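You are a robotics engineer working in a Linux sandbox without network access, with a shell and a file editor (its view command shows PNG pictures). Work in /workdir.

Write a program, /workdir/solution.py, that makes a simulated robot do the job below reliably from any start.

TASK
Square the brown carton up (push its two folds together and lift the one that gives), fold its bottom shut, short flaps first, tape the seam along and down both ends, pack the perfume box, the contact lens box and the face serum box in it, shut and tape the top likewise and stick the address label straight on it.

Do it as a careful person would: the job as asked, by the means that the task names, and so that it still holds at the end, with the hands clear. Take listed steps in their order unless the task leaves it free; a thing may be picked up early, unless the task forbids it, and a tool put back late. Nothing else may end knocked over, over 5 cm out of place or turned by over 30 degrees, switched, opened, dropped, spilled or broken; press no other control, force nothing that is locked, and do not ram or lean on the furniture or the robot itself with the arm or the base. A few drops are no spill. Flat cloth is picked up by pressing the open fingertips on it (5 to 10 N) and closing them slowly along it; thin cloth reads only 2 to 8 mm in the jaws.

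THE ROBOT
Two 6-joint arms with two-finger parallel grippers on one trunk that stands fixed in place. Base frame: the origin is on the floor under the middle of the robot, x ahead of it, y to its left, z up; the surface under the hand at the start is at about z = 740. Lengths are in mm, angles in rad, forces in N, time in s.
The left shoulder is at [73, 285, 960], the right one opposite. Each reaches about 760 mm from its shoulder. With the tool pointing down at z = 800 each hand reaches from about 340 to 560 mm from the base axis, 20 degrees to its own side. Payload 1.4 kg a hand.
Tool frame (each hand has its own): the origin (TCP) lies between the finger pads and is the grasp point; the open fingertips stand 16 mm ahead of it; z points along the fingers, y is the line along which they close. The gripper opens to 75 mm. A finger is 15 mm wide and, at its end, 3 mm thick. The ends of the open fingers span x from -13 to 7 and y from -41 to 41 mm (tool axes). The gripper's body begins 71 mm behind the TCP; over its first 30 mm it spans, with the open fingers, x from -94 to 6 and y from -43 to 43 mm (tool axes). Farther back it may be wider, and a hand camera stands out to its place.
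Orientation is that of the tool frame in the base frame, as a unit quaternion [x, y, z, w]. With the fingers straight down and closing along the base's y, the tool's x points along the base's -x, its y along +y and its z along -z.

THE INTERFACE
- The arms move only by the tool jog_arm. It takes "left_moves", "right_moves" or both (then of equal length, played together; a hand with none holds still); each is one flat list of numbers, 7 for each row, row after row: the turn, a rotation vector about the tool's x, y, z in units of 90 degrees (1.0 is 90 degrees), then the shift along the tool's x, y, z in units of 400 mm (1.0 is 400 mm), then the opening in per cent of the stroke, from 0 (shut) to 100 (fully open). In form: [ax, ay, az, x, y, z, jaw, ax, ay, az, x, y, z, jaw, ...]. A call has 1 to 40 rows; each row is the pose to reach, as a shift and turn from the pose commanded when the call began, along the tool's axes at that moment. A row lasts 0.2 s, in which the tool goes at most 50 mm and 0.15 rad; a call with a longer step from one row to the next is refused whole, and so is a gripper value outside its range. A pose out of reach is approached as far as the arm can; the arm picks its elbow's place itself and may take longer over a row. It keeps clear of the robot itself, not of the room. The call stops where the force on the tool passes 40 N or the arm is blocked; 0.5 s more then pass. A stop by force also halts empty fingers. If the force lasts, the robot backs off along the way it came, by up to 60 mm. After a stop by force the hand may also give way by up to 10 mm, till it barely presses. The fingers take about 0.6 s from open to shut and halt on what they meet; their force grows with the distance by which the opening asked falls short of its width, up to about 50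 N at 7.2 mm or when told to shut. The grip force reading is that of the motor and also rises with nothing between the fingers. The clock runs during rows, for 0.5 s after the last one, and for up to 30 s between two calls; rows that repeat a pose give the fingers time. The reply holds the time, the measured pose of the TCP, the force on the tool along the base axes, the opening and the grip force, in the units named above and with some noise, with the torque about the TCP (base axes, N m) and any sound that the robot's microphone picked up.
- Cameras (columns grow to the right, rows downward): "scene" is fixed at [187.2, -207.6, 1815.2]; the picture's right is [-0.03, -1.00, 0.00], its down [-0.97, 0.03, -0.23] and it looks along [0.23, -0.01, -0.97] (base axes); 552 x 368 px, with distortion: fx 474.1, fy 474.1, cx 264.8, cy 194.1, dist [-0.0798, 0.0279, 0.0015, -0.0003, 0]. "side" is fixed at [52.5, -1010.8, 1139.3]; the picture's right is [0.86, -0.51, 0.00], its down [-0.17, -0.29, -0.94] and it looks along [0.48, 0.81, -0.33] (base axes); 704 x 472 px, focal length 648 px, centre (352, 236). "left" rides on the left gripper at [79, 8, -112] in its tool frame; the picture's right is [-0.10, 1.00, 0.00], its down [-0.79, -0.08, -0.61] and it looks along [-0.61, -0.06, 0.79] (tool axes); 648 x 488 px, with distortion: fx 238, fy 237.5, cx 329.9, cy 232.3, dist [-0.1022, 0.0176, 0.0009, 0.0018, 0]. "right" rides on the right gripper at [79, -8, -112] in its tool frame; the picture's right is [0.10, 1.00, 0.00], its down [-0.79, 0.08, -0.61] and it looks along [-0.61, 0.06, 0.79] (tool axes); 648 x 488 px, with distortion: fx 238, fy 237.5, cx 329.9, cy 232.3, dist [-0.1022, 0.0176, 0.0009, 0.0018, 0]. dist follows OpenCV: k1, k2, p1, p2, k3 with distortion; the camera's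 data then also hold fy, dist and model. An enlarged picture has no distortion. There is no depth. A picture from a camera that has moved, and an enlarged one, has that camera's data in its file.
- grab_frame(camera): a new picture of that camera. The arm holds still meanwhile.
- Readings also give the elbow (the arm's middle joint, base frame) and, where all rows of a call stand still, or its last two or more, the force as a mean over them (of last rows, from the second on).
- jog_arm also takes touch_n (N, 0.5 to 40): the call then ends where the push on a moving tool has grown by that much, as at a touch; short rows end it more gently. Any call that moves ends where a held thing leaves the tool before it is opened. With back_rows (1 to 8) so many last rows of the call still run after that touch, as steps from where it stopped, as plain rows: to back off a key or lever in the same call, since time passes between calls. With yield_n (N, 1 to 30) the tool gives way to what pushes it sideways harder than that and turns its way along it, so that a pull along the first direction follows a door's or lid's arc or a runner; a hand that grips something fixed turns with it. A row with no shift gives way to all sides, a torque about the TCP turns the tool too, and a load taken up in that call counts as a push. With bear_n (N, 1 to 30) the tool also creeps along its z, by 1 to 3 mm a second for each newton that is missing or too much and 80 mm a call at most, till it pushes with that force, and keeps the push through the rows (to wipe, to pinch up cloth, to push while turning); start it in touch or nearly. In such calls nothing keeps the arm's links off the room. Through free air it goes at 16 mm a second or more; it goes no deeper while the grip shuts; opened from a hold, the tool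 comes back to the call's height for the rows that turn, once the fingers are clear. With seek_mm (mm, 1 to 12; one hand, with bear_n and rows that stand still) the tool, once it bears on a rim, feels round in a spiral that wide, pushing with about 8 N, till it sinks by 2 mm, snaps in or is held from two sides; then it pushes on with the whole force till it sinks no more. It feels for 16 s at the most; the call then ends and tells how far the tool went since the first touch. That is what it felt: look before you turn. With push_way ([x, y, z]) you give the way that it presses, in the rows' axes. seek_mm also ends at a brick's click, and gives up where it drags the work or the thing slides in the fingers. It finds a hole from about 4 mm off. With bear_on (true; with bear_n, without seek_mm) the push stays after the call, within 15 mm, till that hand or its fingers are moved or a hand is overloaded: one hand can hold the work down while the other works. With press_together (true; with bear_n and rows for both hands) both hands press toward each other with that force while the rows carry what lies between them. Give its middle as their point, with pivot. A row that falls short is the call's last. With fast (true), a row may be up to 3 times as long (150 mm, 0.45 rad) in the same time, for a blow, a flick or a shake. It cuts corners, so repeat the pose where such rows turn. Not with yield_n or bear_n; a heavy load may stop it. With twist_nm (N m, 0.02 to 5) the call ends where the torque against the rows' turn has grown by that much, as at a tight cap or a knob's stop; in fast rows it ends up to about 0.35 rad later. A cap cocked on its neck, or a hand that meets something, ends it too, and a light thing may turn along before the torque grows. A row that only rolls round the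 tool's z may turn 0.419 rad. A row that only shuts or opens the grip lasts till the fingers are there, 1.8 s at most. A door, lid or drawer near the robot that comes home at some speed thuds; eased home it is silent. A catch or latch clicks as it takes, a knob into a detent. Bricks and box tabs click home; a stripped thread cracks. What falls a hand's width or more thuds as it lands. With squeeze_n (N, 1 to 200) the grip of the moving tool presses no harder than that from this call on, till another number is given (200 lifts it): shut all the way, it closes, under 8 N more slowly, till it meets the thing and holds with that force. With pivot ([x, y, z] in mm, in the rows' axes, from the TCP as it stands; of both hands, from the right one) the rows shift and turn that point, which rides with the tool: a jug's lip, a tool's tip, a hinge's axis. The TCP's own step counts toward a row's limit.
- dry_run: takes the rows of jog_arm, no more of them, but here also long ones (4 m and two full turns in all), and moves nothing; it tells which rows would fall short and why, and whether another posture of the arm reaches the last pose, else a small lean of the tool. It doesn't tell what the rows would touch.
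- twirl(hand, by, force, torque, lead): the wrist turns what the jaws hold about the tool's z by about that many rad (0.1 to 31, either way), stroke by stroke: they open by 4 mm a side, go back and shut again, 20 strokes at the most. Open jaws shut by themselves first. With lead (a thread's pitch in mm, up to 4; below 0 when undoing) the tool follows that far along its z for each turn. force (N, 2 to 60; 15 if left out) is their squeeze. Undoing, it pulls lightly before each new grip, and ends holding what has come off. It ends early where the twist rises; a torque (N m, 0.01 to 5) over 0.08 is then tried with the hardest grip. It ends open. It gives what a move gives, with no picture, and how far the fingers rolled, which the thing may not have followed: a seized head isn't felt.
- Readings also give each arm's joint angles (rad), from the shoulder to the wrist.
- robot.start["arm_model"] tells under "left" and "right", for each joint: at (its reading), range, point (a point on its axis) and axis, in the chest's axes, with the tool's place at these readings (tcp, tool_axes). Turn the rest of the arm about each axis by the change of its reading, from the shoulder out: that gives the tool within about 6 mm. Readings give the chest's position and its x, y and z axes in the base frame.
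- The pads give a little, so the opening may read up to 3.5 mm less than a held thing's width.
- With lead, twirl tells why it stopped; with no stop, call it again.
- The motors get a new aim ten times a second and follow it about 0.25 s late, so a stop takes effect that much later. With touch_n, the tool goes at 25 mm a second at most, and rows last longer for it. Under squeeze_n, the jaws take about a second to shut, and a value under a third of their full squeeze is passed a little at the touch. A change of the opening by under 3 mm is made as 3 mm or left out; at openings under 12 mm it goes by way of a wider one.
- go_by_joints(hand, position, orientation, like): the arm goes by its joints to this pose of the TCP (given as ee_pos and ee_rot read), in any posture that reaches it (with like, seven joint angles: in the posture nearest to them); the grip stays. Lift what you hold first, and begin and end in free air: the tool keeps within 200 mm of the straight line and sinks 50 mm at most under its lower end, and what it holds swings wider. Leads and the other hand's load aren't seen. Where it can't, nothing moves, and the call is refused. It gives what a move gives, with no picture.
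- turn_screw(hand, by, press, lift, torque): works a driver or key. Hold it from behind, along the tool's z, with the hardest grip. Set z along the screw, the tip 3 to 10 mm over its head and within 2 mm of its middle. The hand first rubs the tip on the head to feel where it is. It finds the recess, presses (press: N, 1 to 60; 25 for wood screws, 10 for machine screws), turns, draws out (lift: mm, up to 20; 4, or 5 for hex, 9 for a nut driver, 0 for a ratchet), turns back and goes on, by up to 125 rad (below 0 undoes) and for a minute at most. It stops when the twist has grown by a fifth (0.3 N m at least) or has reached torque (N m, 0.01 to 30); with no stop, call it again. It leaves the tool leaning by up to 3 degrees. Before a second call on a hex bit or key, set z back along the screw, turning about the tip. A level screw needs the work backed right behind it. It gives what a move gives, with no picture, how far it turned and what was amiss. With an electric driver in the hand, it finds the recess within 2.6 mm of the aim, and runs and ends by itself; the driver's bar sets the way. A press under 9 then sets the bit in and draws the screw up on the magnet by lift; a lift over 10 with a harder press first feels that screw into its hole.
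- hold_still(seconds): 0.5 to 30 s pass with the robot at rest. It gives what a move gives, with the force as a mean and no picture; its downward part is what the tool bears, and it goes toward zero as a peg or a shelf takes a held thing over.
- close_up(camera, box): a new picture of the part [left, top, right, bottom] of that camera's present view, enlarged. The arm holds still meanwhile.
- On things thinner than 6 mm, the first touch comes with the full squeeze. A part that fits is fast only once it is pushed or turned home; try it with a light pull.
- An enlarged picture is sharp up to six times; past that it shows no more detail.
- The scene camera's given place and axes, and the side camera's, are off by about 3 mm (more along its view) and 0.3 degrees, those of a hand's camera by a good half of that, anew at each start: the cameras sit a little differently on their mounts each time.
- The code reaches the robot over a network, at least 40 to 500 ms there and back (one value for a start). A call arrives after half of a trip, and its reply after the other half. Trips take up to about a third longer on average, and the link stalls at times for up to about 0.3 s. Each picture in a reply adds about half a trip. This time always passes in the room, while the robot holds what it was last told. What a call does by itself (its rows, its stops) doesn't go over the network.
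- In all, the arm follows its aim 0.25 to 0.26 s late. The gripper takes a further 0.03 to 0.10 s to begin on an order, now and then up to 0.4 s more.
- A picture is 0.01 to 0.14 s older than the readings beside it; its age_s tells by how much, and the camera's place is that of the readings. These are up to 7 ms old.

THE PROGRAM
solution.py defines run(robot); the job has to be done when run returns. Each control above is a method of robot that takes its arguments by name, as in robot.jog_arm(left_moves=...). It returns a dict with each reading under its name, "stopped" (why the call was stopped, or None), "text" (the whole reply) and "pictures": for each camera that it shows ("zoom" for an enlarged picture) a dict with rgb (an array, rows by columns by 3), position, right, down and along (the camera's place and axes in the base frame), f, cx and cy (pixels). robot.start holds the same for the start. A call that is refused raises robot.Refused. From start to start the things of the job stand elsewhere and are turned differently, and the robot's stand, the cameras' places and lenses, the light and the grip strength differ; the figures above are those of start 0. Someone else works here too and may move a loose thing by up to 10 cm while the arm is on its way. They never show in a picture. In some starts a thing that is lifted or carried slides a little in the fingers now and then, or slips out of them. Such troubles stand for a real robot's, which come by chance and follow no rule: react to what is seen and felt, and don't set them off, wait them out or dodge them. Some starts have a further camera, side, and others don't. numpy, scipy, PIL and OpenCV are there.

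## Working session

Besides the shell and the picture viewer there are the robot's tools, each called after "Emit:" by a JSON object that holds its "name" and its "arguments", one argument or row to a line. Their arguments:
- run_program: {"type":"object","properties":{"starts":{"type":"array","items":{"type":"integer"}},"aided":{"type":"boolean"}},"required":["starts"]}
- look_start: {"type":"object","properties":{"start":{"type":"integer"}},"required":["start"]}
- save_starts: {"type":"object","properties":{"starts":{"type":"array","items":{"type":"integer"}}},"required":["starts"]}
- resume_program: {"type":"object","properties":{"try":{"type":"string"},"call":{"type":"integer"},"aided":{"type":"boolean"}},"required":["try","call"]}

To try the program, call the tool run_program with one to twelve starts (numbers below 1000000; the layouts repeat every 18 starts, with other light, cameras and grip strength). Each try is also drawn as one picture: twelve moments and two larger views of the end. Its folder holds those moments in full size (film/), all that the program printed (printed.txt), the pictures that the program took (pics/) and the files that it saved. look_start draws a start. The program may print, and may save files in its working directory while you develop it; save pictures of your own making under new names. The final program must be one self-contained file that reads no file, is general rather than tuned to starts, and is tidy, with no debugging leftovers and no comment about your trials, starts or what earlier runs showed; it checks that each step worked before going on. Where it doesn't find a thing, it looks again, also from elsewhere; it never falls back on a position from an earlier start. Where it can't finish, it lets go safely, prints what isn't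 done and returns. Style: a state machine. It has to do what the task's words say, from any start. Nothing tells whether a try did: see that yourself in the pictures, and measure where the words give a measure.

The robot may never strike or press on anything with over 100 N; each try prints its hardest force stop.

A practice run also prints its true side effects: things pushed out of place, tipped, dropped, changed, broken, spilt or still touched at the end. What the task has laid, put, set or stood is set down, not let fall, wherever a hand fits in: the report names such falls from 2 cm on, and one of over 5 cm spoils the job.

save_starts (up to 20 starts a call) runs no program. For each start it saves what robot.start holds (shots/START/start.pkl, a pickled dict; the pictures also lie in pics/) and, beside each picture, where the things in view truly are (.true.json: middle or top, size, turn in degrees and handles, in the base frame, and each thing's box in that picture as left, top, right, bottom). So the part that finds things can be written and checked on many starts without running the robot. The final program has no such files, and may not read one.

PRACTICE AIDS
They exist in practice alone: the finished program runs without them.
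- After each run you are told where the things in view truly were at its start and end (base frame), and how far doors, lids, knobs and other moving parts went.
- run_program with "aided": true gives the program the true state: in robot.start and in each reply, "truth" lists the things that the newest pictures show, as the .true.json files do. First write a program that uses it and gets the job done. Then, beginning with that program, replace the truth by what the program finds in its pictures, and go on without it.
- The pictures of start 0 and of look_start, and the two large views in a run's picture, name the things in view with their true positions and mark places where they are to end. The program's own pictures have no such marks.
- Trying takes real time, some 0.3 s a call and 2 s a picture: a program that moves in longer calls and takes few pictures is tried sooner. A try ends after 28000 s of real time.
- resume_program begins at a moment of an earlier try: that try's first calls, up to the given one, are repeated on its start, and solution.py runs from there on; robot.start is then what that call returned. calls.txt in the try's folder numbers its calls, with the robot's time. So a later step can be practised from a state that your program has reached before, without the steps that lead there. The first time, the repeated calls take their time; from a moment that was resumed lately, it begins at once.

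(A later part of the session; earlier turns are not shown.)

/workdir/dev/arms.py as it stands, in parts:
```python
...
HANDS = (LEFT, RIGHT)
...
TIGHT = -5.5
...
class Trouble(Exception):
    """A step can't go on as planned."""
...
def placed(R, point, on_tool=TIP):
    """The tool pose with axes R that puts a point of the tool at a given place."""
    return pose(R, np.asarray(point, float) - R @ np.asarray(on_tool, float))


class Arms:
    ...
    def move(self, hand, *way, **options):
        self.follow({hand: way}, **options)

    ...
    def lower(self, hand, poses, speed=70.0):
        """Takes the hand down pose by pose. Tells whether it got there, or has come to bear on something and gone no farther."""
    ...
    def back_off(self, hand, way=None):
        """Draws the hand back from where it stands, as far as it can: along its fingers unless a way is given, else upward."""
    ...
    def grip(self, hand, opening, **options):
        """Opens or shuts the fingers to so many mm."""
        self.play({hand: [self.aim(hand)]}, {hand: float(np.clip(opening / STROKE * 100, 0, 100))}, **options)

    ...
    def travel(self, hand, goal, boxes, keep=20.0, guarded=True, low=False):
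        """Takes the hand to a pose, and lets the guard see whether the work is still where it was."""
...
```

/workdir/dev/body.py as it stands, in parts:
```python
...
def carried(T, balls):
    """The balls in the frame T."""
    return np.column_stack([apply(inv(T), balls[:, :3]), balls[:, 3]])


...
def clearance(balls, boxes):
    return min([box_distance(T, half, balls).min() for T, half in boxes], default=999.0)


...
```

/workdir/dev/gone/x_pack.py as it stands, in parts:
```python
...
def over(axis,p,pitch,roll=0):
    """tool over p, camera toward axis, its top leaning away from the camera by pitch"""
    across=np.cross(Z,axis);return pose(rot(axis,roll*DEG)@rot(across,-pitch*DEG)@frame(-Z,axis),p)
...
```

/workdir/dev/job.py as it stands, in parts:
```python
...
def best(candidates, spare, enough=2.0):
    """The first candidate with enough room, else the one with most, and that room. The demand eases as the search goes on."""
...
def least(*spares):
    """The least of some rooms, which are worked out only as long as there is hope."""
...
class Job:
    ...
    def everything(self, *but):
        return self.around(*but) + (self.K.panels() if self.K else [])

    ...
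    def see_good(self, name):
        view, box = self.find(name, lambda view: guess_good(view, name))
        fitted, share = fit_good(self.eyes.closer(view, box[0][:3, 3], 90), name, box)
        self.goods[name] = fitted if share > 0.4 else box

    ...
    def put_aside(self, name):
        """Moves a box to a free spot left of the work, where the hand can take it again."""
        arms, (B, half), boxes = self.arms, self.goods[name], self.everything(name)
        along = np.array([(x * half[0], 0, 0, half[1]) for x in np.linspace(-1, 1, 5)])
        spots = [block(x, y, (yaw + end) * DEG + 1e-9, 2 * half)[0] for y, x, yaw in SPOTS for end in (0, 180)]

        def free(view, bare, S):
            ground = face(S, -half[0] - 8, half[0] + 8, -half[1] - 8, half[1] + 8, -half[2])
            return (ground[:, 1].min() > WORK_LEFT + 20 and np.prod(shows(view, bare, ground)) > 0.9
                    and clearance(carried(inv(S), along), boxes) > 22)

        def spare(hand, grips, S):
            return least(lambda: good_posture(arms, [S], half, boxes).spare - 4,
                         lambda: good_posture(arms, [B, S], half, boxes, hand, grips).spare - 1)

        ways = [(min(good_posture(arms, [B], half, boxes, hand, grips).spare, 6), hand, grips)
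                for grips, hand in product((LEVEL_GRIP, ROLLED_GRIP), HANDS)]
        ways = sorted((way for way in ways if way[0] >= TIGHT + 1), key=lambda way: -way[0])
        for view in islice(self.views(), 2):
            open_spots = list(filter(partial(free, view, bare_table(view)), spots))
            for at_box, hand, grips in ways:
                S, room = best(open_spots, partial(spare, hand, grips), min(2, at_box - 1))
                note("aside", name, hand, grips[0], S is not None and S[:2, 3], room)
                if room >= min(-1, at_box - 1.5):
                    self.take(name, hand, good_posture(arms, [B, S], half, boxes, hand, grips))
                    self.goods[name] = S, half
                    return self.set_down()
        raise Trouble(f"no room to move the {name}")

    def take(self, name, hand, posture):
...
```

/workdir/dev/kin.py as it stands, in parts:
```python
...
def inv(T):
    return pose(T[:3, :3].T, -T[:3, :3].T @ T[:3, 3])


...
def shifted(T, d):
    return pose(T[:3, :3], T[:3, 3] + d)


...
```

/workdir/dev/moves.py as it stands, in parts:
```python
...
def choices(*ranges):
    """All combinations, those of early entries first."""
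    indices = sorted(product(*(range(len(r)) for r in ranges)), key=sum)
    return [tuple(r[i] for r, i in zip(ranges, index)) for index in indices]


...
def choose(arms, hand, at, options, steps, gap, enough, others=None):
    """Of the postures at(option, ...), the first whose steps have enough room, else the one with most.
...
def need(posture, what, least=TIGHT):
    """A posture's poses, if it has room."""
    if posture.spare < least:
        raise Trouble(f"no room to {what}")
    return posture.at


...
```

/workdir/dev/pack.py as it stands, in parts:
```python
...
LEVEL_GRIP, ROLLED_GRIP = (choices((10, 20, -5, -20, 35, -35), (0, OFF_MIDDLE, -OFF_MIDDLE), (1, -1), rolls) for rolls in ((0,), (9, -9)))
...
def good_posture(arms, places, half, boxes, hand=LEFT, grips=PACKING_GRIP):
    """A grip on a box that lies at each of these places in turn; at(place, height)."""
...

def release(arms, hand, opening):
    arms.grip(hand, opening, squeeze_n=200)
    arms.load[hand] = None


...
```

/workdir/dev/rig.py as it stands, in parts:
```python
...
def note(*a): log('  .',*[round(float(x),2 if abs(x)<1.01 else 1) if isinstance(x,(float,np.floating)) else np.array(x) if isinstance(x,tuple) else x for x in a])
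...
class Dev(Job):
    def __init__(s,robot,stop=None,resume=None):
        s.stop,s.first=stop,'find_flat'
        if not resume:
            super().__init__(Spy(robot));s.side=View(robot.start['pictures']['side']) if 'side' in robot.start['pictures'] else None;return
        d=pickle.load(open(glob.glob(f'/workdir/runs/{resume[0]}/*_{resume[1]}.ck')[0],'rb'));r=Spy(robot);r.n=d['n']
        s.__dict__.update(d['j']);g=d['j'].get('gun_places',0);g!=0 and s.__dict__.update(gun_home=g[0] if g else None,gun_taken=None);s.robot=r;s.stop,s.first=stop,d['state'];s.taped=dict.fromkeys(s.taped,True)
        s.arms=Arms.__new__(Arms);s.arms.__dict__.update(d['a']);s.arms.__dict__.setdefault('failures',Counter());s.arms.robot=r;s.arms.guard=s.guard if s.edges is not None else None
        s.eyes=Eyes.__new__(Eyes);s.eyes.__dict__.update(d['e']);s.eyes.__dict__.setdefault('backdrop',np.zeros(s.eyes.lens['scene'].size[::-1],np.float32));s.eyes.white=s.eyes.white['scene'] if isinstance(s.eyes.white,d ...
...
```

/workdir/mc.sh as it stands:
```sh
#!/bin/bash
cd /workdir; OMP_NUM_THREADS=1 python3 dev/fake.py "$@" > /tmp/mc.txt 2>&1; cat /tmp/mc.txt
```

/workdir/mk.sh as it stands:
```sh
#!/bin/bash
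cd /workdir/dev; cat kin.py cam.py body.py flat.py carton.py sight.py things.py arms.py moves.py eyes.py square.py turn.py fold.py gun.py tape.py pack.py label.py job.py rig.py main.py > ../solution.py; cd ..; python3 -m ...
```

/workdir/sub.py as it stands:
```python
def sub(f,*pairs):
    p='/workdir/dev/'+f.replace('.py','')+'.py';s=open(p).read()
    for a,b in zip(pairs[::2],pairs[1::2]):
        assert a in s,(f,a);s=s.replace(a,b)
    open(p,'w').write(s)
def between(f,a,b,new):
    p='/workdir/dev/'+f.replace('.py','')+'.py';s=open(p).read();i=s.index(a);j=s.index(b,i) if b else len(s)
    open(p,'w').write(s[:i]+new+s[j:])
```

```bash
cd /workdir && cat > /tmp/e.py <<'E'
from sub import *
sub('pack','''def release(arms, hand, opening):''','''def box_balls(B, half):
    return carried(inv(B), np.array([(x * (half[0] - half[1] / 2), 0, 0, half[1]) for x in np.linspace(-1, 1, 5)]))


def push_posture(arms, hand, B, half, far, boxes):
    """Fingertips behind a box that is to be pushed so far along its length; at(distance gone, height)."""
    way = B[:3, 0] * np.sign(far)

    def at(option, gone, up=0):
        return placed(over(way, B[:3, 3], *option)[:3, :3], B[:3, 3] + (gone - half[0]) * way + (12 + up - half[2]) * Z, (5, 0, 16))

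    return choose(arms, hand, at, choices((10, 25, 0, 40), (0, 12, -12, 25, -25)),
                  lambda at: [(at(*stop), boxes, []) for stop in ((-20, 70), (-20, 0), (abs(far), 0), (abs(far), 70))], 14, 8)


def push(arms, hand, box, far, boxes):
    at = need(push_posture(arms, hand, *box, far, boxes), "push a box")
    arms.grip(hand, 14, squeeze_n=200)
    arms.travel(hand, at(-20, 70), boxes + [box], keep=15, guarded=False)
    if arms.lower(hand, [at(-20, up) for up in (35, 20, 8, 0)]):
        arms.move(hand, at(abs(far)), at(abs(far) - 10), speed=40)
    arms.back_off(hand, Z)


def release(arms, hand, opening):''')
sub('job','''        along = np.array([(x * half[0], 0, 0, half[1]) for x in np.linspace(-1, 1, 5)])
''','','clearance(carried(inv(S), along), boxes) > 22)','clearance(box_balls(S, half), boxes) > 26)',
'''        raise Trouble(f"no room to move the {name}")
''','''        self.push_free(name)

    def push_free(self, name):
        """Pushes a box that the fingers can't get round along its length, to where it lies freer."""
        arms, (B, half), boxes = self.arms, self.goods[name], self.everything(name)

        def spare(option):
            hand, far = option
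            midway, S = (shifted(B, s * far * B[:3, 0]) for s in (0.5, 1))
            return least(lambda: S[0, 3] - self.edges[0] - 60, lambda: min(clearance(box_balls(M, half), boxes) for M in (midway, S)) + 4,
                         lambda: push_posture(arms, hand, B, half, far, boxes).spare,
                         lambda: max(good_posture(arms, [S], half, boxes, h, LEVEL_GRIP).spare for h in HANDS) - 2)

        (hand, far), room = best(choices(HANDS, (50, -50, 80, -80, 110, -110, 140, -140)), spare)
        note("push", name, hand, far, room)
        if room < TIGHT:
            raise Trouble(f"no room to move the {name}")
        push(arms, hand, (B, half), far, boxes)
        self.goods[name] = shifted(B, far * B[:3, 0]), half
''')
E
PYTHONPATH=. python3 /tmp/e.py; ./mk.sh; ./mc.sh 42 87; grep push /tmp/fake42/log.txt /tmp/fake87/log.txt
```

```text
/tmp/fake42/log.txt:  . push contact lens box left 50 6
/tmp/fake42/log.txt:  . pushed 9.3 19 [-109.  -20.    7.] [262.  -20.   14.8] 20.0
/tmp/fake87/log.txt:  . push perfume box left -50 3.0
/tmp/fake87/log.txt:  . pushed 9.3 19 [-109.  -20.    7.] [262.  -20.   14.8] 20.0
```

```bash
cd /workdir && sed -i 's/^def push(arms/def push_box(arms/' dev/pack.py && sed -i 's/        push(arms, hand, (B, half), far, boxes)/        push_box(arms, hand, (B, half), far, boxes)/; s/clearance(box_balls(S, half), boxes) > 26)/clearance(box_balls(S, half), boxes) > 23)/' dev/job.py && cat > dev/main.py <<'E'
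def run(robot):
    J = Dev(robot, 'pack', resume=('095_start3019', 469))
    J.run()
    for name in ('face serum box', 'contact lens box'):
        J.see_good(name); note(name, J.goods[name][0][:2, 3], J.goods[name][0][:2, 0] * 100)
        J.push_free(name); note('meant', J.goods[name][0][:2, 3])
        J.see_good(name); note(name, J.goods[name][0][:2, 3], J.goods[name][0][:2, 0] * 100)
E
./mk.sh; ls runs/095_start3019/turn_over_469.ck; grep -n "get('gun_places'" dev/rig.py | cut -c1-60; sed -i "s/s.robot=r;s.stop,s.first=stop,d\['state'\]/s.__dict__.setdefault('brought',None);s.robot=r;s.stop,s.first=stop,d['state']/" dev/rig.py; ./mk.sh
```

```text
runs/095_start3019/turn_over_469.ck
41:        s.__dict__.update(d['j']);g=d['j'].get('gun_place
```

Emit:
{"name": "resume_program", "arguments": {
  "try": "095_start3019",
  "call": 469
}}

```text
start 3019: the program crashed; ended at 1034 s after 58 calls; force stops 0; side effects: none; picture: runs/096_start3019/film.png
truly, at the start (base frame, mm): brown carton middle [391.0, -84.0, 742.0], turned -94.0 degrees; perfume box middle [283.0, 91.0, 758.0], turned 157.0 degrees; brown carton inside top [347.0, -81.0, 818.0], turned -94.0 degrees; contact lens box middle [262.0, 260.0, 753.0], turned -52.0 degrees; face serum box middle [423.0, 329.0, 757.0], turned -43.0 degrees; address label middle [500.0, 161.0, 815.0], turned -72.0 degrees; brown carton left bottom flap middle [308.0, -48.0, 748.0], turned to 0.0 degrees (shut 90.0, open 0.0); brown carton front bottom flap middle [302.0, -78.0, 742.0], turned to 0.0 degrees (shut 90.0, open 0.0); brown carton left wall middle [393.0, -54.0, 748.0], turned to 2.0 degrees (shut 90.0, open 0.0); brown carton back bottom flap middle [292.0, -228.0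, 751.0], turned to 0.0 degrees (shut 90.0, open 0.0); brown carton back wall middle [381.0, -234.0, 751.0], turned to 178.0 degrees (shut 90.0, open 0.0); brown carton right bottom flap middle [294.0, -258.0, 744.0], turned to -0.0 degrees (shut 90.0, open 0.0); brown carton left top flap middle [478.0, -60.0, 748.0], turned to 0.0 degrees (shut 90.0, open 0.0); brown carton front top flap middle [480.0, -90.0, 742.0], turned to 0.0 degrees (shut 90.0, open 0.0); label feeder middle [532.0, 171.0, 777.0], turned -72.0 degrees; brown carton right wall middle [379.0, -264.0, 744.0], turned to 2.0 degrees (shut 90.0, open 0.0)
truly, at the end (base frame, mm): brown carton middle [442.0, -82.0, 792.0], turned -111.0 degrees; perfume box middle [333.0, 167.0, 758.0], turned 31.0 degrees; brown carton inside top [370.0, -54.0, 748.0], turned -111.0 degrees; contact lens box middle [262.0, 260.0, 753.0], turned -52.0 degrees; face serum box middle [458.0, 295.0, 757.0], turned -43.0 degrees; address label middle [500.0, 161.0, 815.0], turned -72.0 degrees; red tape gun middle [369.0, -479.0, 789.0], turned 114.0 degrees
truly, parts that move: brown carton left bottom flap turns from 90 (shut) to 0 (open) degrees: 0 at the start, 0 to 140.6 on the way, 89.9 at the end; brown carton front bottom flap turns from 90 (shut) to 0 (open) degrees: 0 at the start, -23.9 to 90.3 on the way, 90.2 at the end; brown carton left wall turns from 90 (shut) to 0 (open) degrees: 2 at the start, 2 to 135 on the way, 88.7 at the end; brown carton back bottom flap turns from 90 (shut) to 0 (open) degrees: 0 at the start, -14.7 to 90.3 on the way, 90.2 at the end; brown carton back wall turns from 90 (shut) to 0 (open) degrees: 178 at the start, 45 to 178 on the way, 91.3 at the end; brown carton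 right bottom flap turns from 90 (shut) to 0 (open) degrees: -0 at the start, -0 to 142.1 on the way, 89.9 at the end; brown carton left top flap turns from 90 (shut) to 0 (open) degrees: 0 at the start, 0 to 0.5 on the way, 0.5 at the end; brown carton front top flap turns from 90 (shut) to 0 (open) degrees: 0 at the start, -0.1 to 2.4 on the way, 0.3 at the end
Traceback (most recent call last):
  File "solution.py", line 3287, in run
    J.push_free(name); note('meant', J.goods[name][0][:2, 3])
    ~~~~~~~~~~~^^^^^^
  File "solution.py", line 2864, in push_free
    raise Trouble(f"no room to move the {name}")
<run_path>.Trouble: no room to move the contact lens box
```

```bash
cd /workdir && df -h /tmp | tail -1 && printf 'def run(robot):\n    Dev(robot).run()\n' > dev/main.py && ./mk.sh && cat mk.sh && wc -l dev/*.py solution.py && cat dev/rig.py && grep -n "note(\|keep(\|describe" dev/{kin,cam,body,flat,carton,sight,things,arms,moves,eyes,square,turn,fold,gun,tape,pack,label,job}.py | wc -l
```

```text
/dev/vda        252G   17G   66G  20% /
#!/bin/bash
cd /workdir/dev; cat kin.py cam.py body.py flat.py carton.py sight.py things.py arms.py moves.py eyes.py square.py turn.py fold.py gun.py tape.py pack.py label.py job.py rig.py main.py > ../solution.py; cd ..; python3 -m py_compile solution.py
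   309 dev/arms.py
    63 dev/body.py
   231 dev/cam.py
    97 dev/carton.py
   122 dev/eyes.py
   101 dev/fake.py
    37 dev/flat.py
   199 dev/fold.py
   155 dev/gun.py
   628 dev/job.py
   131 dev/kin.py
    50 dev/lab.py
   122 dev/label.py
     2 dev/main.py
    88 dev/moves.py
   179 dev/pack.py
    88 dev/rig.py
   157 dev/sight.py
   191 dev/square.py
   210 dev/tape.py
    93 dev/things.py
   181 dev/turn.py
  3283 solution.py
  6717 total

# ---- development only
import pickle, time, os, glob, sys, types, traceback
np.set_printoptions(precision=1,suppress=True,linewidth=200)
_m=types.ModuleType("sol");sys.modules["sol"]=_m
for _c in(View,Carton): setattr(_m,_c.__name__,_c);_c.__module__="sol"
_log=open('log.txt','w')
def log(*a): print(*a,file=_log,flush=True)
def note(*a): log('  .',*[round(float(x),2 if abs(x)<1.01 else 1) if isinstance(x,(float,np.floating)) else np.array(x) if isinstance(x,tuple) else x for x in a])
class Spy:
    def __init__(s,r): s.r=r;s.n=0;s.start=r.start;s.truth=r.start.get('truth',[]);s.Refused=r.Refused;s.t=0
    def __getattr__(s,k):
        def f(**kw):
            s.n+=1
            r=getattr(s.r,k)(**kw)
            if r.get('truth'): s.truth=r['truth']
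            s.t=r.get('time',s.t)
            if k in('jog_arm','hold_still','go_by_joints'):
                for l in r['text'].split('\n'):
                    if l.strip() and not l.startswith(('hardest press','stops so far','left_','right_','time','chest','left joints','right joints')): log(f'  .{l[7:]}' if l.startswith('heard') else f'   TEXT[{s.n}] {l[:200]}')
            return r
        return f
_k=[0]
def keep(view,name):
    _k[0]+=1
    im=(view.rgb if hasattr(view,'rgb') else view)[:,:,::-1].copy();cv2.putText(im,f'{_k[0]} {name}',(5,22),0,.7,(0,255,255),2)
    cv2.imwrite(f'v{_k[0]:03d}_{name}.png',im)
def describe(K): return f"{K.middle[0]:.0f} {K.middle[1]:.0f} {'L' if K.lying else 'SU'[K.upper==LID]} yaw {K.yaw:.0f} skew {K.skew/DEG:.0f} {np.round(K.flaps[K.upper]/DEG).astype(int)}"
def drawn(v,K):
    im=v.rgb.copy()
    for T,half in K.panels()[4:]:
        for p in v.project(apply(T,RIM[::3]*half)): cv2.circle(im,(int(p[0]+.5),int(p[1]+.5)),1,(0,255,0),-1)
    return im
STATES='find_flat calibrate survey clear_table lay_ready square stand_up fold_shorts fold_longs tape check_tape turn_over pack peel_label stick_label tidy'.split()
class Dev(Job):
    def __init__(s,robot,stop=None,resume=None):
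        s.stop,s.first=stop,'find_flat'
        if not resume:
            super().__init__(Spy(robot));s.side=View(robot.start['pictures']['side']) if 'side' in robot.start['pictures'] else None;return
        d=pickle.load(open(glob.glob(f'/workdir/runs/{resume[0]}/*_{resume[1]}.ck')[0],'rb'));r=Spy(robot);r.n=d['n']
        s.__dict__.update(d['j']);g=d['j'].get('gun_places',0);g!=0 and s.__dict__.update(gun_home=g[0] if g else None,gun_taken=None);s.__dict__.setdefault('brought',None);s.robot=r;s.stop,s.first=stop,d['state'];s.taped=dict.fromkeys(s.taped,True)
        s.arms=Arms.__new__(Arms);s.arms.__dict__.update(d['a']);s.arms.__dict__.setdefault('failures',Counter());s.arms.robot=r;s.arms.guard=s.guard if s.edges is not None else None
        s.eyes=Eyes.__new__(Eyes);s.eyes.__dict__.update(d['e']);s.eyes.__dict__.setdefault('backdrop',np.zeros(s.eyes.lens['scene'].size[::-1],np.float32));s.eyes.white=s.eyes.white['scene'] if isinstance(s.eyes.white,dict) else s.eyes.white;s.eyes.robot=r;s.eyes.arms=s.arms
    def ck(s,name):
        cut=lambda o:{k:v for k,v in o.__dict__.items() if k not in('robot','arms','eyes','guard')}
        if not s.label_held: pickle.dump(dict(a=cut(s.arms),e=cut(s.eyes),j=cut(s),n=s.robot.n,state=name),open(f'{name}_{s.robot.n}.ck','wb'))
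    def run(s):
        state=getattr(s,s.first);n=-1
        while state:
            name=state.__name__
            if s.robot.n!=n: s.ck(name);log(f'{name} n={s.robot.n} t={s.robot.t:.0f} cpu={time.process_time():.0f}')
            n=s.robot.n
            if name==s.stop: s.ck(name);return
            try: state=state()
            except (Trouble,s.robot.Refused) as t:
                log('!!',name,t,[f.name for f in traceback.extract_tb(t.__traceback__)][2:],s.robot.n);s.counts['shots']+=1;s.counts['shots']<3 and s.shot('trouble');state=None if s.stop else s.recover(state,t)
        log('END',s.robot.t,s.undone());s.shot('end')
    def let_go(s,*a):
        try: super().let_go(*a)
        except Exception as t: log('!! let_go',t,[f.name for f in traceback.extract_tb(t.__traceback__)][2:],s.robot.n);raise
    def look_anew(s,state):
        try: return super().look_anew(state)
        except Exception as t: log('!! look_anew',t,[f.name for f in traceback.extract_tb(t.__traceback__)][2:],s.robot.n);raise
    def shot(s,tag):
        p=s.K.middle if s.K else vec(400,-100,760);keep(s.eyes.zoom(p,260),tag)
        if s.side:
            c=s.side.project(p);k=200*s.side.f[0]/np.linalg.norm(s.side.T[:3,3]-p);w,h=s.side.size
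            keep(s.robot.close_up(camera='side',box=[int(x) for x in(max(0,c[0]-k*1.5),max(0,c[1]-k),min(w,c[0]+k*1.5),min(h,c[1]+k))])['pictures']['zoom']['rgb'],tag)
    def see(s,*a,**k):
        S=super().see(*a,**k);keep(drawn(S.view,s.K),'see');pickle.dump(((S.view.rgb,S.view.f,S.view.c,S.view.T,S.view.white),s.K),open(f'see{_k[0]:03d}.pkl','wb'))
        T={t['name'].replace('brown carton','c'):t for t in s.robot.truth}
        if T: log('    true',' '.join(sorted(f"{''.join(w[0] for w in k.split()[1:3])}={t['now']:.0f}" for k,t in T.items() if 'now' in t)))
        return S
SNAP=None
def film(J,cams=('scene',)):
    global SNAP
    def f(hand,tag,M=None):
        a=J.arms;note(tag,a.at(hand)[:3,3],'miss',a.miss(hand),'F',a.force(hand),a.gap(hand))
        for c in cams: keep(J.eyes.zoom(J.K.middle,230) if c=='scene' else J.eyes.look(hand if c=='own' else c),tag)
        if M: versus(J,M)
    SNAP=f;return J
def versus(J,M):
    N=('front','right','back','left');names=['brown carton']+[f'brown carton {n} wall' for n in N[1:]]+[f'brown carton {n} {w} flap' for w in('bottom','top') for n in N]
    T={t['name']:t for t in J.robot.truth}
    log('     ',*[f"{''.join(w[0] for w in k.split()[2:4]) or 'fw'}{np.round(np.array(T[k]['centre'])-b[0][:3,3]).astype(int)}" for b,k in zip(M.panels(),names) if k in T])
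def which(robot,*cands):
    def t(run,n): return next(float(l.split()[1]) for l in open(f'/workdir/runs/{run}/calls.txt') if l.split()[0]==str(n))
    return min(cands,key=lambda c:abs(t(*c)-robot.start['time']))
35
```

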